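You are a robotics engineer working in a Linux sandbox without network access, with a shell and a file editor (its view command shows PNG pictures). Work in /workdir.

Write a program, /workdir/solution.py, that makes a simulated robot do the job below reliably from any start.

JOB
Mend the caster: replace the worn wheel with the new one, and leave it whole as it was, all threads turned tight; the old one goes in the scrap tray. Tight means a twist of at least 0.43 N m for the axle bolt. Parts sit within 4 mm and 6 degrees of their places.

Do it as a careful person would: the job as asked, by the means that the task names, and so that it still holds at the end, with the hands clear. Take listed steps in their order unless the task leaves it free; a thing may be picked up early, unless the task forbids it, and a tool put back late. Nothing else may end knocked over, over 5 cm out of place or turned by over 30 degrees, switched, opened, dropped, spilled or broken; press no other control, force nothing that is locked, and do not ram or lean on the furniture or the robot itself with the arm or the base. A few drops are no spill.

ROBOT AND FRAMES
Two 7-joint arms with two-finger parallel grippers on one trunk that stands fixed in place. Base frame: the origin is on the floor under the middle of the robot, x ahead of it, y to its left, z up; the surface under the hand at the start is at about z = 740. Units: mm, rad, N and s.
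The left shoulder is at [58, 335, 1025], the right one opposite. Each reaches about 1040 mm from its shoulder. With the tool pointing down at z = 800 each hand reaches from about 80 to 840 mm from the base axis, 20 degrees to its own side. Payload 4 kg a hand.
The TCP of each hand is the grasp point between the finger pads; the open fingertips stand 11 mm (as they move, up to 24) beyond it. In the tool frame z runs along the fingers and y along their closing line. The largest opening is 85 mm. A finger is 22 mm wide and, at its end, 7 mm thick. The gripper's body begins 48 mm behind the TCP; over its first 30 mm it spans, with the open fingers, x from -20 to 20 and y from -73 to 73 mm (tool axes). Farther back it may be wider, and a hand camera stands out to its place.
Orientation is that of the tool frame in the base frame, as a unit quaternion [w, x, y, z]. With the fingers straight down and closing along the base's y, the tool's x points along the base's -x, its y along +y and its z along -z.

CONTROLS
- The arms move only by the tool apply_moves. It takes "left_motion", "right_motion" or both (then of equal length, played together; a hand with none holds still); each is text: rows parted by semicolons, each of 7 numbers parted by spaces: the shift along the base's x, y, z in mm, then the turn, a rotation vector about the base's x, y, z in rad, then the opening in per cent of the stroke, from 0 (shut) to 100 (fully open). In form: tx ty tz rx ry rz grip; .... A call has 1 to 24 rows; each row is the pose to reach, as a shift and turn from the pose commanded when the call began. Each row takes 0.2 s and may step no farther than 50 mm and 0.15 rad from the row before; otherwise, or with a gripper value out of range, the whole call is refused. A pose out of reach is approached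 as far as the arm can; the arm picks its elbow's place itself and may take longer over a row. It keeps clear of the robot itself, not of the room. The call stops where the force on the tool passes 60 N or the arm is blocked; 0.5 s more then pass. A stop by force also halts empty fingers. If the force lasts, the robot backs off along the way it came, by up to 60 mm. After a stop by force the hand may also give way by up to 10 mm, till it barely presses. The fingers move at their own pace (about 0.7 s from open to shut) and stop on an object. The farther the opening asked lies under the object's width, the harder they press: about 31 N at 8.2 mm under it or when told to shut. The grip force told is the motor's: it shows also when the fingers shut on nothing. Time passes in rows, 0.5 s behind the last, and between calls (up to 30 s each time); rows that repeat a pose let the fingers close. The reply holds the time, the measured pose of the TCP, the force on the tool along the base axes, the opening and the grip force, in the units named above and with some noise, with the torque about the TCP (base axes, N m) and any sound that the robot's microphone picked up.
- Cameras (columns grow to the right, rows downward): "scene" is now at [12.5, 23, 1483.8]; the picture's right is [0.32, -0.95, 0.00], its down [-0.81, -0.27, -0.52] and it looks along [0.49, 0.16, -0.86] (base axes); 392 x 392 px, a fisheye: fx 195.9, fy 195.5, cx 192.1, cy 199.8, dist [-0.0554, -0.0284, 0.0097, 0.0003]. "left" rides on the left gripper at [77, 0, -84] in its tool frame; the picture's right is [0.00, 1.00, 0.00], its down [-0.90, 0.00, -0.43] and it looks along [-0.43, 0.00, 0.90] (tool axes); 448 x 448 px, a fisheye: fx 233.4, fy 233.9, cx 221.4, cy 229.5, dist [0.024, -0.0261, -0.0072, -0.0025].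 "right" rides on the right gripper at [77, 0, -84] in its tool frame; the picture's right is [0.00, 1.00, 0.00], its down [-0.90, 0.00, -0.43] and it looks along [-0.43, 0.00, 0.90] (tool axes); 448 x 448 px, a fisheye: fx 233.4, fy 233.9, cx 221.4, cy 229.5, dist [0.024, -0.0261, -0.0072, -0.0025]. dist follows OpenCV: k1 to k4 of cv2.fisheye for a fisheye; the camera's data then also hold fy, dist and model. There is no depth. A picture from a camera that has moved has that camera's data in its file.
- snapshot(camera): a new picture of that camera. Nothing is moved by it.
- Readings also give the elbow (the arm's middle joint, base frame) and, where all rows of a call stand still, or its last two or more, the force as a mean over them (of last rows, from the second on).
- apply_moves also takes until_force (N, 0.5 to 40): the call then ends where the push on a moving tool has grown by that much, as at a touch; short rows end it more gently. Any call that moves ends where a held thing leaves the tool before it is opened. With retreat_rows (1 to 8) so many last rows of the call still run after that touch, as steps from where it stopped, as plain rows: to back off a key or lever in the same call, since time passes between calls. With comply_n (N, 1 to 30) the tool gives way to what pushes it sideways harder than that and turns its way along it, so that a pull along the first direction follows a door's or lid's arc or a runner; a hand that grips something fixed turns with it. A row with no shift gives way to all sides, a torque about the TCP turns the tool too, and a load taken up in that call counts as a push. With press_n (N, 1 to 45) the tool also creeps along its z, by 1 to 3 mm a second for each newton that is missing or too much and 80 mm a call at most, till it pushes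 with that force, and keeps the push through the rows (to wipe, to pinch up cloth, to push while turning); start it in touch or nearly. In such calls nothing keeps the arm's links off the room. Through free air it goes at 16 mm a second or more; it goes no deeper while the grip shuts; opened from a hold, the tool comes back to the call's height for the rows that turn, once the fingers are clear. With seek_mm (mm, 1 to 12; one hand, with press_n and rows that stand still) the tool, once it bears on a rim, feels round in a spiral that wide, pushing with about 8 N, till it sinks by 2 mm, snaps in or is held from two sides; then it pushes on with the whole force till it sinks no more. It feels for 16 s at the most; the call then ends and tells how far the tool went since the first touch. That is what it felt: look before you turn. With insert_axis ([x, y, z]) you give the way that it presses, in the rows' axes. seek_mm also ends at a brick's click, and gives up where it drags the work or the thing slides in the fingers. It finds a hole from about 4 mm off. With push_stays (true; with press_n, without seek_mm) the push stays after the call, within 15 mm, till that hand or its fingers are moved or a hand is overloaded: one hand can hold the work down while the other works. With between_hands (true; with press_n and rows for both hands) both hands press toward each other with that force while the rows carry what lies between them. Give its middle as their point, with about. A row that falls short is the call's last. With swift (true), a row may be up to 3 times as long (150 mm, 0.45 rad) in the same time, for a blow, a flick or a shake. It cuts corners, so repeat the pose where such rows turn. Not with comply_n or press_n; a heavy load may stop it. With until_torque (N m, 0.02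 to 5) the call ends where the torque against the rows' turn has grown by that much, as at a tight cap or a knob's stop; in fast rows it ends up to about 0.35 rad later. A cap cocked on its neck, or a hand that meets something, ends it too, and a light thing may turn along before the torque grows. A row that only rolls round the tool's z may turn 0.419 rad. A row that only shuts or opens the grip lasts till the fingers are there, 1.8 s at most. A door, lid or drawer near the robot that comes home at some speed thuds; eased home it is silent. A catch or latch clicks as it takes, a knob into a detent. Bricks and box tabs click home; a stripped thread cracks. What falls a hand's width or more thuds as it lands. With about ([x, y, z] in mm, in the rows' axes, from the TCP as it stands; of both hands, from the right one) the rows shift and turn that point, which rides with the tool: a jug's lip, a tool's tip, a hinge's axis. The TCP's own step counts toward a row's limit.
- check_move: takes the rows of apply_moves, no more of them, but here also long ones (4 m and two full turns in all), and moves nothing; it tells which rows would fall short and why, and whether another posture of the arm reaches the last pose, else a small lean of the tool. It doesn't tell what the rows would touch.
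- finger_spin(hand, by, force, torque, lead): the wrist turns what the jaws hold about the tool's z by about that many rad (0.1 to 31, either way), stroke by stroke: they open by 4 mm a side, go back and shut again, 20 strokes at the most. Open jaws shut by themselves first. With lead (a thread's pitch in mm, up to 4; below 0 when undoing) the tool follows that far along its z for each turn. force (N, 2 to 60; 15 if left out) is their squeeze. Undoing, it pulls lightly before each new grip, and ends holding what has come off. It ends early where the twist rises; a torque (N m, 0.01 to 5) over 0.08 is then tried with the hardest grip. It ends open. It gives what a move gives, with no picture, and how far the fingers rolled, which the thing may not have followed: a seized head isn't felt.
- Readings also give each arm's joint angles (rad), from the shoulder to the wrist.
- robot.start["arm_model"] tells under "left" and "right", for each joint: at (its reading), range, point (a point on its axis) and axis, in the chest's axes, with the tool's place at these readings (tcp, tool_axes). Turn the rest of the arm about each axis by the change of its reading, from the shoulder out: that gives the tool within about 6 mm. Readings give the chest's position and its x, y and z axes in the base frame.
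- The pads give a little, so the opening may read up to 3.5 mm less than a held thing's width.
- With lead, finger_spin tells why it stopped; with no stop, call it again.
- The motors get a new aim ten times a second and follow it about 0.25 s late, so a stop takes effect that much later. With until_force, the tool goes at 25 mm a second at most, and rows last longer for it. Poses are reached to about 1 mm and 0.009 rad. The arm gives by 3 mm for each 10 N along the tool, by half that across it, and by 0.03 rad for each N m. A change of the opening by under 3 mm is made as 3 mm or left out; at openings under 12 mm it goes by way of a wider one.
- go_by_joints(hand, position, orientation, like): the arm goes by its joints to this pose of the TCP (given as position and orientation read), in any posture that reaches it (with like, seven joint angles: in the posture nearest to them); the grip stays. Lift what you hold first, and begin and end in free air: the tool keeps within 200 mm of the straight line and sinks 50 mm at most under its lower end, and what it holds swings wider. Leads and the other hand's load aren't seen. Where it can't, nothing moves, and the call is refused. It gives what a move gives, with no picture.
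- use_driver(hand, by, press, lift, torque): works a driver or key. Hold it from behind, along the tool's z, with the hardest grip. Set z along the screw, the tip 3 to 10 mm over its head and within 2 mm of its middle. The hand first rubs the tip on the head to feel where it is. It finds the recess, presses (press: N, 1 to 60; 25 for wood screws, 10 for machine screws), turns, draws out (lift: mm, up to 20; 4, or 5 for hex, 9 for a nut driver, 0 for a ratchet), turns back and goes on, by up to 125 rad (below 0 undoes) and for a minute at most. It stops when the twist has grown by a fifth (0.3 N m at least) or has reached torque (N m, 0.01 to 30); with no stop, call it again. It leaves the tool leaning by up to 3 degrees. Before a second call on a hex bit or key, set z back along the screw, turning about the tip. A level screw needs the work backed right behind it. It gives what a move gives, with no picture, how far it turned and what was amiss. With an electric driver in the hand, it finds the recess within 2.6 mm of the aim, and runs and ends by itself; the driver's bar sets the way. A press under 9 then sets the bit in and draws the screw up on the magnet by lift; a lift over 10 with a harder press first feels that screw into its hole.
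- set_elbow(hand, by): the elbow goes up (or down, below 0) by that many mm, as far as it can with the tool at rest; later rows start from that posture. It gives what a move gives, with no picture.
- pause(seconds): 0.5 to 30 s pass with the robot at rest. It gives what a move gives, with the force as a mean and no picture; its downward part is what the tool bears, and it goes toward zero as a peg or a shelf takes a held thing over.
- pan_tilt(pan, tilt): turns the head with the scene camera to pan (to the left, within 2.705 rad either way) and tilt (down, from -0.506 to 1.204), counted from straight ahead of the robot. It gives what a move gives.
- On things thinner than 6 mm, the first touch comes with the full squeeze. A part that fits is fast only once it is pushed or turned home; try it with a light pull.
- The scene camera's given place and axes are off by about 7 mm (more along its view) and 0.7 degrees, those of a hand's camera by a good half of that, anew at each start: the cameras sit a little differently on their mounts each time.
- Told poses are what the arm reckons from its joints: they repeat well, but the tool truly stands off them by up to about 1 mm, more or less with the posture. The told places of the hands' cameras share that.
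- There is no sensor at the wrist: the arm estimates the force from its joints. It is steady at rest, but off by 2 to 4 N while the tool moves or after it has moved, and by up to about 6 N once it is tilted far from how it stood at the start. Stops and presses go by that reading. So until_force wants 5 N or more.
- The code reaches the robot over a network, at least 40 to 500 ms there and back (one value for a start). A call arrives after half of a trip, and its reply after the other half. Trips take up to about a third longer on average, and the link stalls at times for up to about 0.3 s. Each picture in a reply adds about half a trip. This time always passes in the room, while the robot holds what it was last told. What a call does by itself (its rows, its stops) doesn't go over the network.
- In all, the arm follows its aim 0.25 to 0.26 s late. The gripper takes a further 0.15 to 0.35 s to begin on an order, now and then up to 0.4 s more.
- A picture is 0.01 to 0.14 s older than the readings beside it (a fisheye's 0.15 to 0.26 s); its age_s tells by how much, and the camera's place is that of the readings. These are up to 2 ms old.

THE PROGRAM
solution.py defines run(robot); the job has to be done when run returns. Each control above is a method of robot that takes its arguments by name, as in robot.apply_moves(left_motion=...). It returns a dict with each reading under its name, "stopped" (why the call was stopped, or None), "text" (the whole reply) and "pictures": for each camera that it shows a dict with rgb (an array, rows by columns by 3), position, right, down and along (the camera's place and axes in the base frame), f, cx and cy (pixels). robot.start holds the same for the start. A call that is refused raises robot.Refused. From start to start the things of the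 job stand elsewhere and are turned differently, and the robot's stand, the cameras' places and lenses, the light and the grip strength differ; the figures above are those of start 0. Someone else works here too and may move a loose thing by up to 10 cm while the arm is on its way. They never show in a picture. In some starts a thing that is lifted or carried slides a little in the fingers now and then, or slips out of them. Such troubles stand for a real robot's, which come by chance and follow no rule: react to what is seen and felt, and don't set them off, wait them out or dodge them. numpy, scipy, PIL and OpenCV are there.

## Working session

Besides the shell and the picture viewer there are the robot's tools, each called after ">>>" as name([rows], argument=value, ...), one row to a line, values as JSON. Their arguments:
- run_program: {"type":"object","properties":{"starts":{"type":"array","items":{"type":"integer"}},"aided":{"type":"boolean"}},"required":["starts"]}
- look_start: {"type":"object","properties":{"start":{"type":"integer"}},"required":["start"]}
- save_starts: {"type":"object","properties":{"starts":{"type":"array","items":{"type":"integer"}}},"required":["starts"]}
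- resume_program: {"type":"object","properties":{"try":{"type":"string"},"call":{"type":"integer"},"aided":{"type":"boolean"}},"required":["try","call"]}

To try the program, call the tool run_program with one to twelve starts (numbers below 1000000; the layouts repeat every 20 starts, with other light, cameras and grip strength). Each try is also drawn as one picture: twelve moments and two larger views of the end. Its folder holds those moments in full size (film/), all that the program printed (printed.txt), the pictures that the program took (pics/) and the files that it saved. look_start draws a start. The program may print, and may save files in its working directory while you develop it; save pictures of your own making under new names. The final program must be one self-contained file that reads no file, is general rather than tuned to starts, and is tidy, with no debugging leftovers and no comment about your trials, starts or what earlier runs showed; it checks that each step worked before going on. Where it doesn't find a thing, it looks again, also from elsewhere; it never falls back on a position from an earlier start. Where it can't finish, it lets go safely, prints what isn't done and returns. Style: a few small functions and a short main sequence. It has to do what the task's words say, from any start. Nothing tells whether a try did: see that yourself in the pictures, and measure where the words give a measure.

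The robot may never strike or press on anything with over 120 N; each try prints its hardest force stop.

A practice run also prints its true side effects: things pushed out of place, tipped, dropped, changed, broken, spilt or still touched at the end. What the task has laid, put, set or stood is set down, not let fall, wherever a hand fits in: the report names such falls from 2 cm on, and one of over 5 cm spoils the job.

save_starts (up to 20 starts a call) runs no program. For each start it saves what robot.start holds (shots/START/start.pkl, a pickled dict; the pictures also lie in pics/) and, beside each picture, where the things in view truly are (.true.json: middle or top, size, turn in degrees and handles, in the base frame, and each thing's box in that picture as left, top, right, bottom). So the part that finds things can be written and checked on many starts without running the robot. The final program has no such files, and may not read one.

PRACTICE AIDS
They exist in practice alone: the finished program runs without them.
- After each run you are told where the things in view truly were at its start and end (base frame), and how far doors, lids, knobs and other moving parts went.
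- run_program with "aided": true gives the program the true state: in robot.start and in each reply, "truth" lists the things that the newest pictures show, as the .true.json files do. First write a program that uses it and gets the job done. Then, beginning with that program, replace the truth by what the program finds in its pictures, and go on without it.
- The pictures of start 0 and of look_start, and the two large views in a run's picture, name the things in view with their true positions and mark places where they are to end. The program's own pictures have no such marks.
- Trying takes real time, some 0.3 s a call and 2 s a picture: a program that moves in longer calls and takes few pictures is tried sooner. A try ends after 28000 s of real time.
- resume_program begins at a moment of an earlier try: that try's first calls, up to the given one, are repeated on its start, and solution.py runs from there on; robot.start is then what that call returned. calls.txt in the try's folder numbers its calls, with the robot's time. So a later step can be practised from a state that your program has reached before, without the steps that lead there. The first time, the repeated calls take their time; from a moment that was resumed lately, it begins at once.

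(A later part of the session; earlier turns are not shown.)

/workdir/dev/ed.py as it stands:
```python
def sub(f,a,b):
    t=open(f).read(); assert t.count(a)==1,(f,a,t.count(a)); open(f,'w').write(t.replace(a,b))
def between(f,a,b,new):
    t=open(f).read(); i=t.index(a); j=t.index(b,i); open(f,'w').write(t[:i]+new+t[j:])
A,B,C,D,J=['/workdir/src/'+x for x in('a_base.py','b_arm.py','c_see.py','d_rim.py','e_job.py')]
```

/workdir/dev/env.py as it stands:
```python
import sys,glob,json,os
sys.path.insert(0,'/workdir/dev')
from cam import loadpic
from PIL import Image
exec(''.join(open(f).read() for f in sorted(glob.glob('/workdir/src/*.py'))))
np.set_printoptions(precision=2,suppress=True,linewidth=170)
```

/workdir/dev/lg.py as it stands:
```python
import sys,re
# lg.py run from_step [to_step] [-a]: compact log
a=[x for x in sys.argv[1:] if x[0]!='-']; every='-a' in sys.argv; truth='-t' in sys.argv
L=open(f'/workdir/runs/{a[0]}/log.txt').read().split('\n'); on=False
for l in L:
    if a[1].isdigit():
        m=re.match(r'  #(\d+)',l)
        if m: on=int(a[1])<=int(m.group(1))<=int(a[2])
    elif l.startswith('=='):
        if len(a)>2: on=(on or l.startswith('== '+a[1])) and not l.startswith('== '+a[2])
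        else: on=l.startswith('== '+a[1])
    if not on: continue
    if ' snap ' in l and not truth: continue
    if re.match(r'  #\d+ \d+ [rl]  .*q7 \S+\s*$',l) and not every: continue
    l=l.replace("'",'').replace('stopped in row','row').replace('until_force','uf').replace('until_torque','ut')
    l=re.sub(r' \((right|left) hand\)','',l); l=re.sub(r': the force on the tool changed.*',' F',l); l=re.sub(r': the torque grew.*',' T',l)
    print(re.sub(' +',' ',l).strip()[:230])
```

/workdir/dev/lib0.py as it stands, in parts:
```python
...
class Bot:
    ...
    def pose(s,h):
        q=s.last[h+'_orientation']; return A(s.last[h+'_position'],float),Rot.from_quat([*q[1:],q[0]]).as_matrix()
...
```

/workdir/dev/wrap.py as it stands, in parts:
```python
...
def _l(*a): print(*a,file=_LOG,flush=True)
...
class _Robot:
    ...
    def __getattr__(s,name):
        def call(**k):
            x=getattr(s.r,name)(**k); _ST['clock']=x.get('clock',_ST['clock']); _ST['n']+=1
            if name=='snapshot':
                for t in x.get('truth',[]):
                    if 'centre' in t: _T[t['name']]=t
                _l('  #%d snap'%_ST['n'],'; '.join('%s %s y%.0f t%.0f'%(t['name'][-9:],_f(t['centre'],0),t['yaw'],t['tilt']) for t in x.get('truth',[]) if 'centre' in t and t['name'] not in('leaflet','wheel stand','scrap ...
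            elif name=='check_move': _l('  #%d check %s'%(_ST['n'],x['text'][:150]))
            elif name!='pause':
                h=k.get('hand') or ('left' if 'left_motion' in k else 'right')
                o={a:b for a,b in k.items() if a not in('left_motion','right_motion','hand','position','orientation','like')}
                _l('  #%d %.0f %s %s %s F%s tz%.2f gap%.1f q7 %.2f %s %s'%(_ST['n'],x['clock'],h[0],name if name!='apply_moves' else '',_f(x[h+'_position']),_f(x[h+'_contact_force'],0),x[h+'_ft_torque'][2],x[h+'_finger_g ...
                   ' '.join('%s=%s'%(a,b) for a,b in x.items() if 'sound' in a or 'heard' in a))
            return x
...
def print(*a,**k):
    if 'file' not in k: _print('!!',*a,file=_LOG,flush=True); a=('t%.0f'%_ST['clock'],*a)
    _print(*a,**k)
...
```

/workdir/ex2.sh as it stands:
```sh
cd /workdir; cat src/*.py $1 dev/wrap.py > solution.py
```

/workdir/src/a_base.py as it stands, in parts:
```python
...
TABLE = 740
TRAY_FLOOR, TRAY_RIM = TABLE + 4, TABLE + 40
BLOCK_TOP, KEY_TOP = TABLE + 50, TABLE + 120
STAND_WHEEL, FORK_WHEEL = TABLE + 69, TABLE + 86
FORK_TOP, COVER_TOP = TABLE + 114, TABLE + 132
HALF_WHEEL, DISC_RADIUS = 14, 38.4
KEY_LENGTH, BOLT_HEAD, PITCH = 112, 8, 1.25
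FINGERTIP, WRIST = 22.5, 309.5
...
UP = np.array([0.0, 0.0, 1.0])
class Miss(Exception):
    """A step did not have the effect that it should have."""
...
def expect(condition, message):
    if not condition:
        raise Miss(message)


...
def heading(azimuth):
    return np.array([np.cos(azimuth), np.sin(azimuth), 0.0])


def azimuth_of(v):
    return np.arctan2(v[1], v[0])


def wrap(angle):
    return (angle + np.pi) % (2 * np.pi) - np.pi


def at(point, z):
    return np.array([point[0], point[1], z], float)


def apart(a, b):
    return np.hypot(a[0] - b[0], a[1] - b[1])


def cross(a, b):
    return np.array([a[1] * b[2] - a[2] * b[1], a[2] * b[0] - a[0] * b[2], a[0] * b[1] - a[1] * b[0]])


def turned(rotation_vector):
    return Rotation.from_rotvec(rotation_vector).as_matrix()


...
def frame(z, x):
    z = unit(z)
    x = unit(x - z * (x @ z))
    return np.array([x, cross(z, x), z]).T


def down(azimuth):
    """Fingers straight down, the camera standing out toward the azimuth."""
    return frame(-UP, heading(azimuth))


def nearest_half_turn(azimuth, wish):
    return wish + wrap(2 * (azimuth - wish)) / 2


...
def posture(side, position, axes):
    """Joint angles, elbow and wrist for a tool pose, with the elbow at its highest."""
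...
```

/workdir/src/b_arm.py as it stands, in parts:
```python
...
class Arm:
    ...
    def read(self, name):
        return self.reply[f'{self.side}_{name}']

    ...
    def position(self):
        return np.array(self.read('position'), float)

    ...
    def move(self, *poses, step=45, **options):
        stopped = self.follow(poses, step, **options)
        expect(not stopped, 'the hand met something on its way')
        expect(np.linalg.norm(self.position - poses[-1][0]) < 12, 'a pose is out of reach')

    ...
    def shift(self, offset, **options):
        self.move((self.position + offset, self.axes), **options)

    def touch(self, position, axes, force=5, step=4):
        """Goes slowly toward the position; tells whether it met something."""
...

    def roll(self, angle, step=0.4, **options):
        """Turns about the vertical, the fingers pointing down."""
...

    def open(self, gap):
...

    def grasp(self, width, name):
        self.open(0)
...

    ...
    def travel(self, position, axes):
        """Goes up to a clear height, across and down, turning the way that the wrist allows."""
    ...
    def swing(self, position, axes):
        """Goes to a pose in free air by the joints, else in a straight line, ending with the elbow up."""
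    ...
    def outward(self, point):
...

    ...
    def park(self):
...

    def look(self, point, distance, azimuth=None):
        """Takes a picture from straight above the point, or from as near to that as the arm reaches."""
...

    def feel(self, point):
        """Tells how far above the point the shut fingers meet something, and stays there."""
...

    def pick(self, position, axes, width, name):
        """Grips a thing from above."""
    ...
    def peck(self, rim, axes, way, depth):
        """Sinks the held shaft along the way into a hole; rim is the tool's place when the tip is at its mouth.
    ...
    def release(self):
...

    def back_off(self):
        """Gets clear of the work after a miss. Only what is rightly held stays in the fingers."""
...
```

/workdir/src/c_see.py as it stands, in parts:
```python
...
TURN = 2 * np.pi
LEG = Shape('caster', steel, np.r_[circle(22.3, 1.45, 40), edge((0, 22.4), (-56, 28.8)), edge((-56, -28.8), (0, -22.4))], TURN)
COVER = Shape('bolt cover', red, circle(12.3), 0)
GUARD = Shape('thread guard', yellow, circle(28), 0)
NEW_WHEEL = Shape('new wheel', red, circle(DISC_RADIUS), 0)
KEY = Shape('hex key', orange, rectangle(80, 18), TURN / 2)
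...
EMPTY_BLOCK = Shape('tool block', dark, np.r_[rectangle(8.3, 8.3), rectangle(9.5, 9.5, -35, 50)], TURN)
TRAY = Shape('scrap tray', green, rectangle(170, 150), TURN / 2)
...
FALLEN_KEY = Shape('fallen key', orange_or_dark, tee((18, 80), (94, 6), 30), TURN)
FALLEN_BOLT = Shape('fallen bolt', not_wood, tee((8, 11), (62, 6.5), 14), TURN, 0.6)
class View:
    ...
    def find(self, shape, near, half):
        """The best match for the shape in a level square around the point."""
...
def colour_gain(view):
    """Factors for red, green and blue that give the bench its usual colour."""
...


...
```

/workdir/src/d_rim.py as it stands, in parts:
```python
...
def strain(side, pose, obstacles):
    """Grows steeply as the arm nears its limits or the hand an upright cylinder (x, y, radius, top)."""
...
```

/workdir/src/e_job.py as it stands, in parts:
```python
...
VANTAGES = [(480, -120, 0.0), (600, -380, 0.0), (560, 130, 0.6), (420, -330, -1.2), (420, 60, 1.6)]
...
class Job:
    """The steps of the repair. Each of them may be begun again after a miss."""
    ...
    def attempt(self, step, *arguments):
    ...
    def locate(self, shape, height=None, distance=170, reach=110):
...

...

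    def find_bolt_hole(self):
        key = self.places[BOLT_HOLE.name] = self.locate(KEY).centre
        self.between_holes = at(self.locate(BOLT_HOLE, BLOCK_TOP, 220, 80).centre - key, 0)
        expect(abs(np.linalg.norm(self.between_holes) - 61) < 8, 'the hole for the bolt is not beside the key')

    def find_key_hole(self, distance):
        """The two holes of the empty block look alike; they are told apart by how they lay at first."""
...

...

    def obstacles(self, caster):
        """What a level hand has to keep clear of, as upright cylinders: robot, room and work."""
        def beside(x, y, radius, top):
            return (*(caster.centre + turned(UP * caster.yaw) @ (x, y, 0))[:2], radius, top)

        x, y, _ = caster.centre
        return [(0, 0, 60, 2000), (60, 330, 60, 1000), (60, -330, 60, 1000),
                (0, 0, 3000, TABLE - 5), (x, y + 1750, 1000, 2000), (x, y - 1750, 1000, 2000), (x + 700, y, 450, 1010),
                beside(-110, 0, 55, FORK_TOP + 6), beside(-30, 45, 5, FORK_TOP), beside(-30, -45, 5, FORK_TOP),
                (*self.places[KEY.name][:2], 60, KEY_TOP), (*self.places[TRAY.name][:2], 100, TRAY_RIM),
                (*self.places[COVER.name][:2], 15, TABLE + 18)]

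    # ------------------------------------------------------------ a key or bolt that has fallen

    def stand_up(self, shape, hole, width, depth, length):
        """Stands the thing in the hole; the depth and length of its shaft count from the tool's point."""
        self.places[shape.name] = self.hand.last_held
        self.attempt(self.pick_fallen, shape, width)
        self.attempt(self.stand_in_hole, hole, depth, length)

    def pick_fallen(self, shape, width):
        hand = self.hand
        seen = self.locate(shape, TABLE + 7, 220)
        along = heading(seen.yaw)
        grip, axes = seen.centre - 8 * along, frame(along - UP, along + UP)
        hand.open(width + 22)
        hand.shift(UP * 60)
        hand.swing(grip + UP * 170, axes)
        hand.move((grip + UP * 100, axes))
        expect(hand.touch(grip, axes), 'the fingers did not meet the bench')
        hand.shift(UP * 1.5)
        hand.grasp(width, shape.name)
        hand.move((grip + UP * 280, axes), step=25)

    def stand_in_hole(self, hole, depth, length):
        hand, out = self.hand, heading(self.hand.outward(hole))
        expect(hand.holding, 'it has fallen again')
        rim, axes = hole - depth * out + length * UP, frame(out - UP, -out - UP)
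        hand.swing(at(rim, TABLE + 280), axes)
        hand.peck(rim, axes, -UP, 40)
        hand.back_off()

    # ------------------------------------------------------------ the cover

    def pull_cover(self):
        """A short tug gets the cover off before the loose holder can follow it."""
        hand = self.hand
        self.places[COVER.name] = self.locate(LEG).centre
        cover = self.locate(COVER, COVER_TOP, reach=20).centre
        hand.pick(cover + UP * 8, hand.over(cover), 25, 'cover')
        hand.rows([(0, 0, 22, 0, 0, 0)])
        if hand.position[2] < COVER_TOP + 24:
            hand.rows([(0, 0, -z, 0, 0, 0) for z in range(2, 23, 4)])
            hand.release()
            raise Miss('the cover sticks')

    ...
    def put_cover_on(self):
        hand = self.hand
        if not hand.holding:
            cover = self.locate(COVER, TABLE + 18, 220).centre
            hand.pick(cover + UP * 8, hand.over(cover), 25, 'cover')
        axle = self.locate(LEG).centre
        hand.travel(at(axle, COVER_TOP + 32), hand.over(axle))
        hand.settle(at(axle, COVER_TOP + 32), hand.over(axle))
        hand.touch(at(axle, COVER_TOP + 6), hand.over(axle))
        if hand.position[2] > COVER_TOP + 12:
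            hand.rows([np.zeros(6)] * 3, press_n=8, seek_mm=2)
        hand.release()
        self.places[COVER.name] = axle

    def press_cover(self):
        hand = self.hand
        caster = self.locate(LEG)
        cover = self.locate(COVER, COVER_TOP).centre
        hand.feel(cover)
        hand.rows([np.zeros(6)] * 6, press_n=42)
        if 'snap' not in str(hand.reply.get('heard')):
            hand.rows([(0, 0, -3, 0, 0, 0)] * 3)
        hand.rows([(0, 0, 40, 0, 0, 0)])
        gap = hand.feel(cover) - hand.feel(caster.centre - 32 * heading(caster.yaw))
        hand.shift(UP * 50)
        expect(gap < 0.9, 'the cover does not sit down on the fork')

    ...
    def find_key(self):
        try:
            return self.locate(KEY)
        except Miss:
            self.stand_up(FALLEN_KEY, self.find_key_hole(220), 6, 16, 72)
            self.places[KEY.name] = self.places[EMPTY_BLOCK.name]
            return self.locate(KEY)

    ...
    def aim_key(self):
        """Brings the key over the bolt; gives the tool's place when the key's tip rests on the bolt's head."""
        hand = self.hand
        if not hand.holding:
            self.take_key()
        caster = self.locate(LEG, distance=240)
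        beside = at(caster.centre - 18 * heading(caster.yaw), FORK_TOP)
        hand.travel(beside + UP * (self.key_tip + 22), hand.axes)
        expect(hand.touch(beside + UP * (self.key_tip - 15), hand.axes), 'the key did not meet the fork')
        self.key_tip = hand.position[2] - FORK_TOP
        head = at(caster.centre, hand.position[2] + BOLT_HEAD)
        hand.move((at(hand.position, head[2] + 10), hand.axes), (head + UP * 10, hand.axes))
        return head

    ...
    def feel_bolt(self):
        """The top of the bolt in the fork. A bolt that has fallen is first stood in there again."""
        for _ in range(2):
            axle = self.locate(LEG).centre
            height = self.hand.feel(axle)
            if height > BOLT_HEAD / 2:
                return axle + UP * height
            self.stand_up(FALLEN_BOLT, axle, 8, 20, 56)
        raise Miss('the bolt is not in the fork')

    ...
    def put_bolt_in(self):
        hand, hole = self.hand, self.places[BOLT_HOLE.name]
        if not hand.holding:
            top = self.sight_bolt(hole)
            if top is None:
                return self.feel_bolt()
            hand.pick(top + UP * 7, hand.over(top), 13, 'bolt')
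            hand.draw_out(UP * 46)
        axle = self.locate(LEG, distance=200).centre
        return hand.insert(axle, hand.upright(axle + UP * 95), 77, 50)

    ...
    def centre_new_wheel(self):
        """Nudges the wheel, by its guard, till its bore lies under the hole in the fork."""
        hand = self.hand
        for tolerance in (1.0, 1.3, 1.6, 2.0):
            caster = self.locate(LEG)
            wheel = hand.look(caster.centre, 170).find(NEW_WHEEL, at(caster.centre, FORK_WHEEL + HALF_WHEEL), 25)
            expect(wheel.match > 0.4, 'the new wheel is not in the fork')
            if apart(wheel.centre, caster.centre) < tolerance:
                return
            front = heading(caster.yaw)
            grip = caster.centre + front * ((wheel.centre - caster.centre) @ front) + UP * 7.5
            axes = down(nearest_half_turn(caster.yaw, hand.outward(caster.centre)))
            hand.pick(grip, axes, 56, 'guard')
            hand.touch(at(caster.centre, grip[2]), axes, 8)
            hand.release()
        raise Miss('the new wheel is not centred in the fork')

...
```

```bash
cd /workdir && python dev/lg.py 056_start0 return_key ZZ -a -t | sed 's/snap.*hex key/snap key/; s/; ool block.*//; /snap er/d; /snap new/d' | awk '/== pick_fallen/{p=1} p' | cut -c1-170
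```

```text
== pick_fallen 791
#40 793 r [370.0 -183.4 883.5] F[-1 0 -2] tz0.09 gap16.0 q7 -0.37
#42 snap key [364 -356 749] y-28 t90
see fallen key [552.7 -55.9 747.0] y102 g0.6 m0.26 s0.23
#43 797 r [403.1 -119.9 1145.6] F[-2 -1 2] tz-0.07 gap16.0 q7 -0.74
#45 snap key [364 -356 749] y-2
see fallen key [367.7 -339.2 747.0] y242 g-0.0 m0.53 s0.60
#46 802 r [290.3 -337.3 882.9] F[-3 -0 -0] tz-0.04 gap16.0 q7 -0.12
#48 snap key [364 -356 749] y-28 t90
see fallen key [366.9 -345.1 747.0] y241 g0.8 m0.87 s0.78
#49 804 r [290.7 -337.1 883.1] F[-3 -0 -0] tz-0.05 gap28.1 q7 -0.12
#50 805 r [290.7 -336.7 943.3] F[-2 -2 -4] tz-0.08 gap28.1 q7 0.04
#51 814 r go_by_joints [370.2 -338.0 916.5] F[-1 0 0] tz-0.10 gap28.1 q7 -2.69
#52 815 r [371.3 -337.4 847.2] F[0 -1 1] tz-0.19 gap28.1 q7 -2.77
#53 820 r [371.0 -338.4 764.7] F[-3 1 2] tz0.25 gap28.1 q7 -2.80 {uf: 5} row 23 F
#54 821 r [370.6 -338.6 765.7] F[-2 -1 1] tz0.04 gap28.1 q7 -2.80
#55 822 r [370.7 -338.5 765.7] F[-2 -1 1] tz0.04 gap5.9 q7 -2.80
#56 824 r [369.9 -338.3 851.4] F[-0 0 1] tz-0.16 gap0.0 q7 -2.71 row 4: the held thing left the tool; the commanded pose is now the
!! pick_fallen: it slipped out of the fingers
#57 825 r [370.0 -338.3 851.3] F[-1 1 1] tz-0.07 gap16.0 q7 -2.71
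#58 826 r [383.6 -313.2 879.7] F[-2 -1 1] tz-0.15 gap16.0 q7 -2.69
#59 827 r [383.6 -313.3 980.0] F[-3 0 -0] tz0.14 gap16.0 q7 -2.58
#60 835 r go_by_joints [380.6 -468.7 1175.2] F[-1 0 -1] tz-0.03 gap16.0 q7 0.01
#61 838 r [289.2 -340.4 883.2] F[-0 -0 -1] tz-0.05 gap16.0 q7 -0.01
#63 snap key [359 -360 749] y-28 t90
see fallen key [361.7 -349.2 747.0] y242 g0.8 m0.88 s0.78
#64 840 r [289.0 -340.8 883.1] F[-2 -1 -0] tz0.04 gap28.1 q7 -0.01
#65 841 r [289.1 -340.8 942.9] F[-2 -0 -0] tz0.01 gap28.1 q7 0.02
#66 850 r go_by_joints [365.1 -341.8 917.3] F[-2 -0 1] tz-0.02 gap28.1 q7 -2.69
#67 851 r [365.8 -342.3 846.2] F[-1 1 2] tz0.16 gap28.1 q7 -2.77
#68 856 r [365.4 -342.1 764.6] F[-2 -1 1] tz0.07 gap28.1 q7 -2.79 {uf: 5} row 23 F
#69 857 r [365.4 -342.6 766.1] F[-2 1 0] tz0.12 gap28.1 q7 -2.79
#70 858 r [365.4 -342.6 766.2] F[-2 0 2] tz0.12 gap5.9 q7 -2.78
#71 861 r [366.0 -341.5 1027.3] F[-2 2 -0] tz0.13 gap5.9 q7 -2.51
== stand_in_hole 861
#72 check every row is in reach
#73 865 r [499.9 -355.6 1019.4] F[-2 0 -1] tz-0.02 gap5.9 q7 -3.05
#74 866 r set_elbow [499.5 -354.6 1019.1] F[-2 1 -0] tz-0.06 gap5.9 q7 -3.06 {by: 300}
#75 869 r [501.6 -355.7 876.7] F[-0 1 -1] tz-0.10 gap5.9 q7 -1.90
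#76 870 r [501.8 -355.4 876.9] F[-0 1 -1] tz-0.11 gap5.9 q7 -1.90
#77 872 r [504.1 -355.1 864.6] F[-2 0 -2] tz0.10 gap5.9 q7 -1.88 {uf: 5}
#78 873 r [504.0 -355.1 864.5] F[-3 2 -0] tz-0.08 gap5.9 q7 -1.88 {uf: 5} row 3 F
#79 874 r [503.7 -355.5 864.4] F[-2 -0 4] tz0.07 gap5.9 q7 -1.88
#80 876 r [504.3 -355.9 864.6] F[-2 0 4] tz0.06 gap5.9 q7 -1.87
#81 877 r [504.8 -355.5 864.6] F[-3 -0 3] tz0.11 gap5.9 q7 -1.87
#82 878 r [504.0 -354.4 864.4] F[-3 -0 6] tz0.09 gap5.9 q7 -1.88
#83 880 r [503.5 -354.2 864.3] F[-3 0 6] tz0.06 gap5.9 q7 -1.89
#84 881 r [503.4 -354.0 864.4] F[-2 0 4] tz-0.04 gap5.9 q7 -1.88
#85 882 r [503.5 -355.0 864.5] F[0 1 6] tz-0.01 gap5.9 q7 -1.88
#86 884 r [503.2 -356.5 861.7] F[-4 0 0] tz0.08 gap5.9 q7 -1.88
#87 885 r [505.0 -356.4 855.9] F[-1 0 -1] tz0.11 gap5.9 q7 -1.86 {uf: 5}
#88 887 r [505.3 -357.2 852.7] F[-1 0 0] tz-0.04 gap5.9 q7 -1.86
#89 889 r [508.1 -357.0 837.5] F[-1 -0 0] tz-0.01 gap5.9 q7 -1.81 {uf: 5}
#90 890 r [508.1 -357.0 837.5] F[-1 1 0] tz-0.08 gap21.8 q7 -1.81
#91 891 r [505.9 -357.7 840.2] F[-0 2 -1] tz-0.14 gap21.8 q7 -1.82
!! stand_in_hole: a pose is out of reach
#92 892 r [503.5 -357.5 845.2] F[-2 0 -1] tz0.00 gap21.8 q7 -1.83
#93 893 r [504.2 -356.1 981.0] F[-2 0 -1] tz0.00 gap21.8 q7 -1.55
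#94 902 r go_by_joints [380.1 -468.0 1175.1] F[-3 -0 -0] tz0.06 gap21.8 q7 -0.00
!! stand_in_hole: it has fallen again
!! stand_in_hole: it has fallen again
!! stand_in_hole: it has fallen again
!! stand_in_hole: it has fallen again
!! ^^^^^^^^^^^^^^^^^^^^^^^^^^^^
File "solution.py", line 675, in stand_up
self.attempt(self.stand_in_hole, hole, depth, length)
~~~~~~~~~~~~^^^^^^^^^^^^^^^^^^^^^^^^^^^^^^^^^^^^^^^^^
File "solution.py", line 1074, in _att
_l(== %s %.0f%(step.__name__,_ST[clock])); return _attempt(self,step,*a)
~~~~~~~~^^^^^^^^^^^^^^
File "solution.py", line 585, in attempt
raise GiveUp(step.__name__)
<run_path>.GiveUp: stand_in_hole

!! end
```

View /workdir/runs/056_start0/film.png

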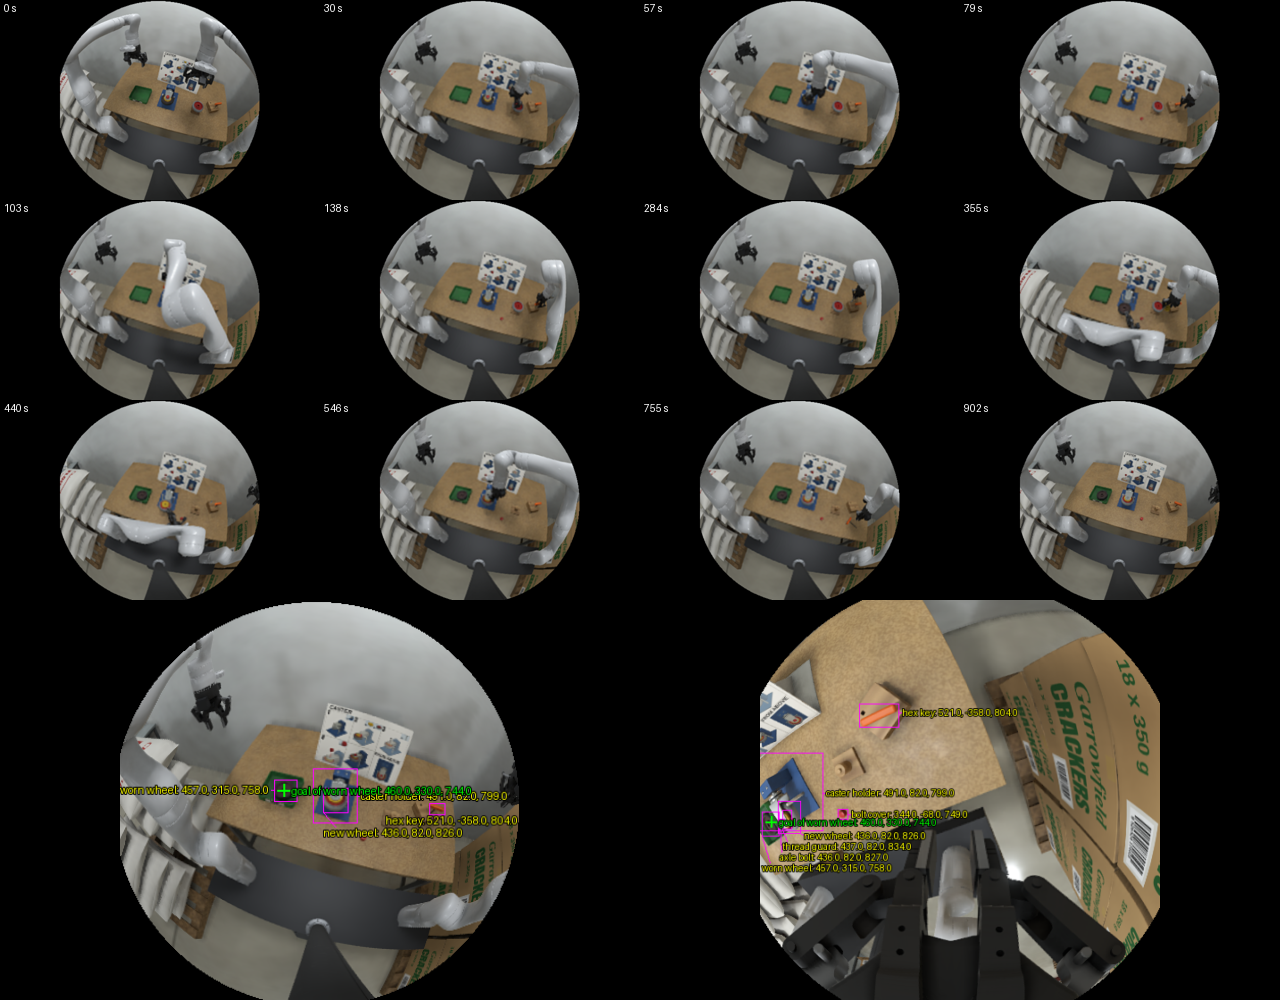

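```bash
cd /workdir && python - <<'E'
exec(open('dev/ed.py').read())
between(J,"    def stand_up(self, shape, hole","    # ------------------------------------------------------------ the cover",'''    def pick_fallen(self, shape, width):
        """Grips the shaft from above, the camera on the side of its head."""
        hand = self.hand
        self.places[shape.name] = hand.last_held
        seen = self.locate(shape, TABLE + 7, 220)
        grip, axes = at(seen.centre, TABLE + FINGERTIP), down(seen.yaw + np.pi)
        hand.open(width + 22)
        hand.travel(grip + UP * 20, axes)
        expect(hand.touch(grip - UP * 10, axes, step=2), 'the fingers did not meet the bench')
        hand.shift(UP * 1.5)
        hand.grasp(width, shape.name)
        hand.move((grip + UP * 240, axes), step=25)

    def stand_up(self, shape, width, hole, beyond, length, obstacles):
        """Stands the thing in the hole with a level hand; its shaft lies beyond the tool's point and has that length."""
        hand = self.hand
        if not hand.holding:
            self.pick_fallen(shape, width)
        poses = [(hole + UP * length - heading(a) * beyond, frame(heading(a) - UP * 0.05, UP)) for a in np.arange(0, TURN, 0.1)]
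        rim, axes = min(poses, key=lambda pose: sum(
            strain(hand.side, (pose[0] + UP * rise - pose[1][:, 2] * back, pose[1]), obstacles)
            for rise, back in ((130, 0), (-40, 0), (-40, 45))))
        hand.swing(rim + UP * 130, axes)
        hand.peck(rim, axes, -UP, 36)
        hand.back_off()

''')
sub(J,"self.stand_up(FALLEN_KEY, self.find_key_hole(220), 6, 16, 72)","self.attempt(self.stand_up, FALLEN_KEY, 6, self.find_key_hole(220), 17, 64, self.obstacles())")
sub(J,"self.stand_up(FALLEN_BOLT, axle, 8, 20, 56)","self.attempt(self.stand_up, FALLEN_BOLT, 8, axle, 19, 48, self.obstacles())")
between(J,"    def obstacles(self, caster):","    # ------------------------------------------------------------ a key",'''    def obstacles(self):
        """What a level hand has to keep clear of, as upright cylinders: robot, room and work."""
        def beside(x, y, radius, top):
            return (*(axle + turned(UP * self.yaws[LEG.name]) @ (x, y, 0))[:2], radius, top)

        x, y, _ = axle = self.places[LEG.name]
        return np.array([
            (0, 0, 60, 2000), (60, 330, 60, 1000), (60, -330, 60, 1000),
            (0, 0, 3000, TABLE - 5), (x, y + 1750, 1000, 2000), (x, y - 1750, 1000, 2000), (x + 700, y, 450, 1010),
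            beside(-110, 0, 55, FORK_TOP + 6), beside(-30, 45, 5, FORK_TOP), beside(-30, -45, 5, FORK_TOP),
            (*self.places[KEY.name][:2], 60, KEY_TOP), (*self.places[TRAY.name][:2], 100, TRAY_RIM),
            (*self.places[COVER.name][:2], 15, TABLE + 18)])

''')
E
grep -n "obstacles" src/e_job.py
```

```text
98:    def obstacles(self):
126:    def stand_up(self, shape, width, hole, beyond, length, obstacles):
133:            strain(hand.side, (pose[0] + UP * rise - pose[1][:, 2] * back, pose[1]), obstacles)
194:            self.attempt(self.stand_up, FALLEN_KEY, 6, self.find_key_hole(220), 17, 64, self.obstacles())
292:            self.attempt(self.stand_up, FALLEN_BOLT, 8, axle, 19, 48, self.obstacles())
334:    def take_wheel(self, name, first, last, obstacles, crowding):
336:        plans = [Carry(self.left, first, last, np.array(obstacles + crowding), self.failed_carries),
337:                 Carry(self.hand, first, last, np.array(obstacles), self.failed_carries)]
353:        self.take_wheel('worn wheel', first, last, self.obstacles(caster) + [(*wheel[:2], 50, wheel[2])],
405:        self.take_wheel('new wheel', first, last, self.obstacles(caster) + [(*wheel[:2], 12, wheel[2] - 8)], [])
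```

```bash
cd /workdir && python - <<'E'
exec(open('dev/ed.py').read())
between(J,"    def obstacles(self):","    # ------------------------------------------------------------ a key",'''    def obstacles(self, stand=(50, STAND_WHEEL + HALF_WHEEL)):
        """What a level hand has to keep clear of, as upright cylinders (x, y, radius, top): robot, room and work."""
        def beside(ahead, aside, radius, top):
            return (*(axle + ahead * self.front + aside * cross(UP, self.front))[:2], radius, top)

        x, y, _ = axle = self.places[LEG.name]
        things = {NEW_WHEEL: stand, KEY: (60, KEY_TOP), TRAY: (100, TRAY_RIM), COVER: (15, TABLE + 18)}
        return [(0, 0, 60, 2000), (60, 330, 60, 1000), (60, -330, 60, 1000),
                (0, 0, 3000, TABLE - 5), (x, y + 1750, 1000, 2000), (x, y - 1750, 1000, 2000), (x + 700, y, 450, 1010),
                beside(-110, 0, 55, FORK_TOP + 6), beside(-30, 45, 5, FORK_TOP), beside(-30, -45, 5, FORK_TOP),
                *((*self.places[shape.name][:2], *size) for shape, size in things if shape.name in self.places)]

''')
sub(J,"things = {NEW_WHEEL: stand, KEY: (60, KEY_TOP), TRAY: (100, TRAY_RIM), COVER: (15, TABLE + 18)}","things = [(NEW_WHEEL, stand), (KEY, (60, KEY_TOP)), (TRAY, (100, TRAY_RIM)), (COVER, (15, TABLE + 18))]")
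sub(J,"    def find_bolt_hole(self):",'''    def find_fork(self, distance=170):
        """The place of the axle on top of the fork; notes the side to which the fork is open."""
        caster = self.locate(LEG, distance=distance)
        self.front = heading(caster.yaw)
        return caster.centre

    def find_bolt_hole(self):''')
sub(J,"def stand_up(self, shape, width, hole, beyond, length, obstacles):","def stand_up(self, shape, width, hole, beyond, length):")
sub(J,"""        hand = self.hand
        if not hand.holding:
            self.pick_fallen(shape, width)""","""        hand, obstacles = self.hand, np.array(self.obstacles())
        if not hand.holding:
            self.pick_fallen(shape, width)""")
sub(J,"17, 64, self.obstacles())","17, 64)"); sub(J,"19, 48, self.obstacles())","19, 48)")
sub(J,"self.places[COVER.name] = self.locate(LEG).centre","self.places[COVER.name] = self.find_fork()")
sub(J,"""        axle = self.locate(LEG).centre
        hand.travel(at(axle, COVER_TOP""","""        axle = self.find_fork()
        hand.travel(at(axle, COVER_TOP""")
sub(J,"""        caster = self.locate(LEG)
        cover = self.locate(COVER, COVER_TOP).centre""","""        axle = self.find_fork()
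        cover = self.locate(COVER, COVER_TOP).centre""")
sub(J,"hand.feel(caster.centre - 32 * heading(caster.yaw))","hand.feel(axle - 32 * self.front)")
sub(J,"""        caster = self.locate(LEG, distance=240)
        beside = at(caster.centre - 18 * heading(caster.yaw), FORK_TOP)""","""        axle = self.find_fork(240)
        beside = axle - 18 * self.front""")
sub(J,"head = at(caster.centre, hand.position[2] + BOLT_HEAD)","head = at(axle, hand.position[2] + BOLT_HEAD)")
sub(J,"""            axle = self.locate(LEG).centre
            height""","""            axle = self.find_fork()
            height""")
sub(J,"axle = self.locate(LEG, distance=200).centre","axle = self.find_fork(200)")
sub(J,"""        caster = self.locate(LEG)
        axle = at(caster.centre, FORK_WHEEL)
        pulled = axle + 85 * heading(caster.yaw)""","""        axle = at(self.find_fork(), FORK_WHEEL)
        pulled = axle + 85 * self.front""")
sub(J,"""self.obstacles(caster) + [(*wheel[:2], 50, wheel[2])],
                        [(*wheel[:2], 70, 2000)])""","self.obstacles(), [(*wheel[:2], 70, 2000)])")
sub(J,"""        caster = self.locate(LEG)
        wheel = at(self.locate(GUARD, STAND_WHEEL + HALF_WHEEL + 8).centre, STAND_WHEEL)
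        self.front, axle = heading(caster.yaw), at(caster.centre, FORK_WHEEL)
""","""        axle = at(self.find_fork(), FORK_WHEEL)
        wheel = at(self.locate(GUARD, STAND_WHEEL + HALF_WHEEL + 8).centre, STAND_WHEEL)
""")
sub(J,"self.obstacles(caster) + [(*wheel[:2], 12, wheel[2] - 8)], [])","self.obstacles(stand=(12, STAND_WHEEL - 8)), [])")
between(J,"            caster = self.locate(LEG)\n            wheel = hand.look","        raise Miss('the new wheel is not centred",'''            axle = self.find_fork()
            wheel = hand.look(axle, 170).find(NEW_WHEEL, at(axle, FORK_WHEEL + HALF_WHEEL), 25)
            expect(wheel.match > 0.4, 'the new wheel is not in the fork')
            if apart(wheel.centre, axle) < tolerance:
                return
            grip = axle + self.front * ((wheel.centre - axle) @ self.front) + UP * 7.5
            axes = down(nearest_half_turn(azimuth_of(self.front), hand.outward(axle)))
            hand.pick(grip, axes, 56, 'guard')
            hand.touch(at(axle, grip[2]), axes, 8)
            hand.release()
''')
E
grep -n "caster\b" src/e_job.py | head
cat > dev/x1.py <<'E'

def run(robot):
    job = Job(robot); hand = job.hand
    hand.opening = 16
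    x, y, azimuth = VANTAGES[0]
    hand.camera_gain = colour_gain(hand.look(np.array([x, y, TABLE]), 490, azimuth))
    job.places.update({EMPTY_BLOCK.name: np.array([518.,-359,790]), KEY.name: np.array([518.,-359,860]), LEG.name: np.array([437.,82,854]), NEW_WHEEL.name: np.array([459.,-175,823])})
    job.front = heading(np.pi)
    job.between_holes = np.array([31.,53,0]); job.key_azimuth = np.radians(-65); hand.last_held = np.array([440,-151,1005.])
    job.attempt(job.return_key)
E
sh ex2.sh dev/x1.py
```

```text
78:        caster = self.locate(LEG, distance=distance)
79:        self.front = heading(caster.yaw)
80:        return caster.centre
```

>>> resume_program(try="runs/055_start0", call=308, aided=true)

```text
start 0: the program ran to its end; ended at 833 s after 72 calls; force stops 0; side effects: caster key is still touched; pressed on pallet load12 with the arm or base; picture: runs/057_start0/film.png
truly, at the start (base frame, mm): caster holder middle [491.0, 82.0, 799.0], turned -90.0 degrees; new wheel middle [459.0, -175.0, 809.0], turned -93.0 degrees; thread guard middle [436.0, 83.0, 834.0], turned -90.0 degrees; bolt cover middle [436.0, 83.0, 863.0], turned -90.0 degrees; worn wheel middle [436.0, 83.0, 826.0], turned -90.0 degrees; scrap tray top [460.0, 330.0, 744.0], turned -90.0 degrees; scrap tray middle [460.0, 330.0, 760.0], turned -90.0 degrees; wheel stand middle [459.0, -175.0, 770.0], turned -93.0 degrees; hex key middle [517.0, -359.0, 804.0], turned -65.0 degrees
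truly, at the end (base frame, mm): caster holder middle [491.0, 82.0, 799.0], turned -90.0 degrees; new wheel middle [436.0, 82.0, 826.0], turned -51.0 degrees; thread guard middle [437.0, 82.0, 834.0], turned -71.0 degrees; axle bolt middle [436.0, 82.0, 827.0], turned 115.0 degrees; bolt cover middle [344.0, -68.0, 749.0], turned -107.0 degrees; worn wheel middle [457.0, 315.0, 758.0], turned -52.0 degrees; scrap tray top [460.0, 330.0, 744.0], turned -90.0 degrees; hex key middle [505.0, -380.0, 974.0], turned -61.0 degrees; tool block middle [531.0, -341.0, 765.0], turned -65.0 degrees; wheel stand middle [459.0, -175.0, 770.0], turned -93.0 degrees
t822 stand_up: the hand met something on its way
t825 stand_up: the hand met something on its way
t828 stand_up: the hand met something on its way
t830 stand_up: the hand met something on its way
t832 stand_up: the hand met something on its way
t832 lution.py", line 758, in find_key
    self.attempt(self.stand_up, FALLEN_KEY, 6, self.find_key_hole(220), 17, 64)
    ~~~~~~~~~~~~^^^^^^^^^^^^^^^^^^^^^^^^^^^^^^^^^^^^^^^^^^^^^^^^^^^^^^^^^^^^^^^
  File "solution.py", line 1075, in _att
    _l('== %s %.0f'%(step.__name__,_ST['clock'])); return _attempt(self,step,*a)
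                                                          ~~~~~~~~^^^^^^^^^^^^^^
  File "solution.py", line 585, in attempt
    raise GiveUp(step.__name__)
<run_path>.GiveUp: stand_up

t832 end
```

```bash
cd /workdir && python dev/lg.py 057_start0 stand_up ZZ -a -t | sed 's/snap.*hex key/snap key/; s/; ool block.*//; /snap er/d; /snap new/d' | head -28 | tail -20| cut -c1-170; python - <<'E'
from PIL import Image
im=Image.open('/workdir/runs/057_start0/film.png'); im.crop((100,600,1200,1000)).save('/tmp/m.png')
E
```

```text
#51 snap key [364 -356 749] y-2
see fallen key [366.9 -345.0 747.0] y241 g0.8 m0.88 s0.84
#52 807 r [289.4 -338.3 882.9] F[-1 -1 1] tz-0.04 gap28.1 q7 -0.14
#53 810 r [366.8 -345.2 782.4] F[-1 1 0] tz-0.04 gap28.1 q7 0.46
#54 813 r [366.9 -345.4 763.8] F[-0 -1 1] tz-0.11 gap28.1 q7 0.41 {uf: 5} row 11 F
#55 814 r [366.2 -344.3 765.2] F[-2 -1 -1] tz-0.16 gap28.1 q7 0.41
#56 816 r [366.2 -344.3 765.3] F[-2 -1 -1] tz-0.14 gap5.5 q7 0.41
#57 818 r [366.6 -345.0 1002.6] F[-2 -0 1] tz0.01 gap5.5 q7 1.02
#58 check every row is in reach
#59 822 r [477.4 -361.8 986.7] F[-1 -0 -1] tz-0.10 gap5.5 q7 1.16 row 12: the arm was blocked (upper arm on something outside); the
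!! stand_up: the hand met something on its way
#60 check every row is in reach
#61 825 r [478.9 -361.2 987.9] F[-2 1 -2] tz-0.29 gap5.5 q7 1.15 row 2: the arm was blocked (upper arm on something outside); the c
!! stand_up: the hand met something on its way
#62 check every row is in reach
#63 828 r [479.4 -360.5 988.7] F[-3 -0 -2] tz0.01 gap5.5 q7 1.15 row 2: the arm was blocked (upper arm on something outside); the c
!! stand_up: the hand met something on its way
#64 check every row is in reach
#65 830 r [480.1 -360.3 989.7] F[-1 0 -3] tz-0.04 gap5.5 q7 1.14 row 2: the arm was blocked (upper arm on something outside); the c
!! stand_up: the hand met something on its way
```

View /tmp/m.png

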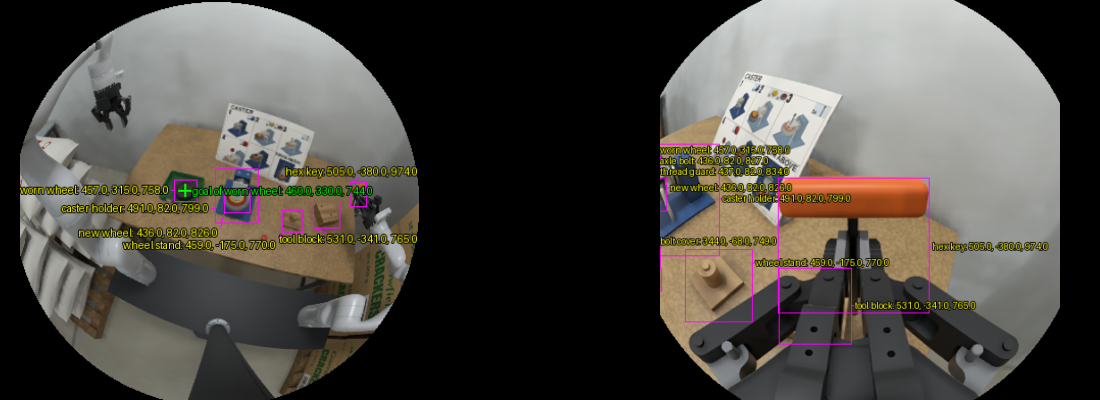

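```bash
cd /workdir && python - <<'E'
exec(open('dev/ed.py').read())
sub('dev/wrap.py',"            x=getattr(s.r,name)(**k); _ST","""            try: x=getattr(s.r,name)(**k)
            except s.Refused as e: _l('  REFUSED',name,str(e)[:300],k if name=='go_by_joints' else ''); raise
            _ST""")
E
cat > dev/su.py <<'E'
exec(open('dev/env.py').read())
class R: start={'left_finger_gap':85,'right_finger_gap':85,'left_position':[0,0,0],'right_position':[0,0,0]}
job=Job(R)
job.places.update({KEY.name: np.array([518.,-359,860]), LEG.name: np.array([437.,82,854]), NEW_WHEEL.name: np.array([459.,-175,823])}); job.front=heading(np.pi)
ob=np.array(job.obstacles()); hole=np.array([518.,-359,790])
for pitch in (0.05,0.5):
  for a in np.radians(np.arange(-150,180,15)):
    p=(hole+UP*64-heading(a)*17,frame(heading(a)*np.cos(pitch)-UP*np.sin(pitch),UP))
    c=[strain('right',(p[0]+UP*r-p[1][:,2]*b,p[1]),ob) for r,b in ((130,0),(-40,0),(-40,45))]
    j,e,w=posture('right',*p)
    if sum(c)<3000: print(pitch,round(np.degrees(a)),np.round(c,1),j,e.round(),w.round())
E
python dev/su.py
```

```text
0.05 -135 [164.6 172.1 297. ] [ 0.28  1.74 -0.    0.11  1.03  2.55 -2.17] [ 458. -213.  955.] [ 749. -128.  869.]
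0.05 -120 [ 14.4  13.7 122.3] [ 0.39  1.49  0.    0.72  0.87  2.22 -2.48] [ 448. -172. 1058.] [681. -77. 869.]
0.05 -105 [1.3 3.9 6.4] [ 0.49  1.36 -0.    1.08  0.92  1.98 -2.6 ] [ 424. -138. 1111.] [602. -44. 869.]
0.05 -90 [ 0.3 23.  40.4] [ 0.58  1.27  0.    1.39  1.03  1.78 -2.74] [ 397. -111. 1149.] [518. -33. 869.]
0.05 -75 [ 0.1 49.5 48.8] [ 0.65  1.21  0.    1.69  1.18  1.62 -2.91] [ 372.  -91. 1174.] [434. -44. 869.]
0.05 -60 [ 0.3 50.4 49.3] [ 0.71  1.18 -0.    1.96  1.38  1.52  3.14] [ 356.  -76. 1184.] [355. -77. 869.]
0.05 -45 [2.2 4.7 5.7] [ 0.73  1.22 -0.    2.22  1.64  1.54  2.85] [ 355.  -68. 1170.] [ 287. -128.  869.]
0.05 -30 [2.  3.3 1.8] [0.65 1.34 0.   2.44 1.92 1.76 2.54] [ 386.  -81. 1121.] [ 236. -196.  869.]
0.05 -15 [13.9 11.5  7.3] [0.37 1.55 0.   2.61 2.24 2.29 2.41] [ 452. -178. 1035.] [ 203. -275.  869.]
0.05 0 [ 49.6 103.7 340.9] [-0.22  1.63 -0.    2.65 -2.7   2.61 -2.75] [ 470. -420. 1002.] [ 192. -359.  869.]
0.05 15 [5.3 4.  2.2] [-0.67  1.44 -0.    2.54 -2.07  1.99 -2.42] [ 387. -589. 1078.] [ 203. -443.  869.]
0.05 30 [1.2 2.9 1.3] [-0.83  1.27  0.    2.34 -1.79  1.62 -2.69] [ 331. -627. 1150.] [ 236. -522.  869.]
0.05 45 [0.9 3.3 2.2] [-0.85  1.19 -0.    2.1  -1.51  1.51 -3.  ] [ 318. -624. 1180.] [ 287. -590.  869.]
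0.05 60 [ 8.6 12.3 99.7] [-0.81  1.19  0.    1.83 -1.28  1.56  3.02] [ 329. -614. 1182.] [ 355. -641.  869.]
0.05 75 [ 98.  100.8  99.1] [-0.74  1.23 -0.    1.55 -1.1   1.69  2.82] [ 352. -599. 1164.] [ 434. -674.  869.]
0.05 90 [ 98.4 100.8  99.4] [-0.66  1.31 -0.    1.25 -0.97  1.87  2.67] [ 382. -579. 1132.] [ 518. -685.  869.]
0.05 105 [ 56.6  57.8 103. ] [-0.57  1.42 -0.    0.92 -0.89  2.09  2.55] [ 411. -553. 1088.] [ 602. -674.  869.]
0.05 120 [22.  18.9 80.8] [-0.46  1.57 -0.    0.51 -0.88  2.35  2.4 ] [ 436. -519. 1024.] [ 681. -641.  869.]
0.05 135 [256.4 137.4 696.2] [-0.36  1.76  0.    0.03 -1.02  2.64  2.16] [ 446. -476.  944.] [ 749. -590.  869.]
0.5 -150 [ 46.4  23.8 151.3] [ 0.16  1.41 -0.    0.44  0.42  2.28 -2.68] [ 470. -263. 1091.] [ 768. -215. 1002.]
0.5 -135 [  5.5  14.1 104.6] [ 0.26  1.29  0.    0.75  0.52  2.05 -2.61] [ 450. -227. 1143.] [ 722. -155. 1002.]
0.5 -120 [0.8 4.  9.6] [ 0.35  1.17  0.    1.03  0.62  1.83 -2.58] [ 424. -196. 1188.] [ 662. -109. 1002.]
0.5 -105 [0.1 3.3 1.9] [ 0.44  1.07 -0.    1.3   0.74  1.62 -2.58] [ 394. -173. 1227.] [ 593.  -80. 1002.]
0.5 -90 [0.  3.6 1.9] [ 0.52  0.97  0.    1.56  0.88  1.42 -2.62] [ 363. -158. 1261.] [ 518.  -70. 1002.]
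0.5 -75 [0.  3.9 2. ] [ 0.58  0.89 -0.    1.82  1.08  1.24 -2.71] [ 335. -151. 1289.] [ 443.  -80. 1002.]
0.5 -60 [0.  4.2 2.2] [ 0.61  0.83  0.    2.08  1.36  1.11 -2.88] [ 314. -151. 1308.] [ 374. -109. 1002.]
0.5 -45 [0.1 4.4 3.3] [ 0.6   0.8  -0.    2.32  1.74  1.07 -3.12] [ 310. -158. 1317.] [ 314. -155. 1002.]
0.5 -30 [0.7 4.3 3.5] [ 0.51  0.83 -0.    2.54  2.2   1.2   2.93] [ 332. -179. 1308.] [ 268. -215. 1002.]
0.5 -15 [ 2.7  7.2 13.3] [ 0.25  0.93 -0.    2.72  2.7   1.52  2.9 ] [ 386. -247. 1278.] [ 239. -284. 1002.]
0.5 0 [ 4.7 10.1 24.8] [-0.17  0.97 -0.    2.76 -2.99  1.65 -3.05] [ 401. -388. 1264.] [ 229. -359. 1002.]
0.5 15 [1.5 5.4 6.6] [-0.52  0.88  0.    2.64 -2.45  1.35 -2.87] [ 340. -492. 1295.] [ 239. -434. 1002.]
0.5 30 [0.3 3.9 2.6] [-0.69  0.81 -0.    2.44 -1.98  1.11 -3.03] [ 294. -525. 1315.] [ 268. -503. 1002.]
0.5 45 [0.1 5.  2.8] [-0.74  0.81  0.    2.2  -1.55  1.07  3.  ] [ 285. -537. 1314.] [ 314. -563. 1002.]
0.5 60 [ 0.6  4.1 11.4] [-0.73  0.86 -0.    1.96 -1.21  1.16  2.79] [ 298. -542. 1300.] [ 374. -609. 1002.]
0.5 75 [ 8.2 11.4 99.6] [-0.68  0.93 -0.    1.7  -0.98  1.32  2.66] [ 323. -541. 1276.] [ 443. -638. 1002.]
0.5 90 [14.3 17.5 99.6] [-0.61  1.02 -0.    1.44 -0.81  1.52  2.59] [ 354. -534. 1246.] [ 518. -648. 1002.]
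0.5 105 [ 3.4  6.4 63.9] [-0.52  1.12 -0.    1.17 -0.68  1.72  2.57] [ 388. -519. 1209.] [ 593. -638. 1002.]
0.5 120 [2.2 3.7 4.1] [-0.43  1.23 -0.    0.9  -0.57  1.94  2.59] [ 419. -496. 1167.] [ 662. -609. 1002.]
0.5 135 [14.6  5.4 32.3] [-0.34  1.34 -0.    0.61 -0.47  2.16  2.64] [ 447. -466. 1119.] [ 722. -563. 1002.]
0.5 150 [214.6  23.3  89.2] [-0.24  1.49 -0.    0.26 -0.38  2.41  2.72] [ 467. -430. 1058.] [ 768. -503. 1002.]
0.5 165 [376.3  67.7 218.2] [-0.14  1.59  0.    0.03 -0.2   2.58  2.91] [ 477. -389. 1018.] [ 797. -434. 1002.]
```

```bash
cd /workdir && tail -17 runs/057_start0/calls.txt | head -4
cat > dev/x1.py <<'E'

def run(robot):
    job = Job(robot); hand = job.hand
    hand.opening = 0; hand.holding = True
    hole=np.array([518.,-359,790]); home=(hand.position,hand.axes)
    def go(p,ax,tag):
        try:
            hand.reply=robot.go_by_joints(hand='right',position=p.tolist(),orientation=np.roll(Rotation.from_matrix(ax).as_quat(),1).tolist(),like=posture('right',p,ax)[0].tolist())
            print(tag,'ok',np.round(hand.read('joint angles'),2),np.round(posture('right',p,ax)[0],2),hand.read('finger_gap')); return True
        except robot.Refused as e: print(tag,str(e)[:260]); return False
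    for via in (0,1):
      for a in (30,20,-105):
        a=np.radians(a); p,ax=hole+UP*194-heading(a)*17,frame(heading(a)-0.05*UP,UP)
        if via: hand.park()
        if go(p,ax,'%d %.0f'%(via,np.degrees(a))) and not via:
            if not go(*home,'back'): hand.park(); go(*home,'back2')
E
sh ex2.sh dev/x1.py
```

```text
359 805.4 s snapshot
360 806.8 s apply_moves
361 810.0 s apply_moves
362 812.8 s apply_moves
```

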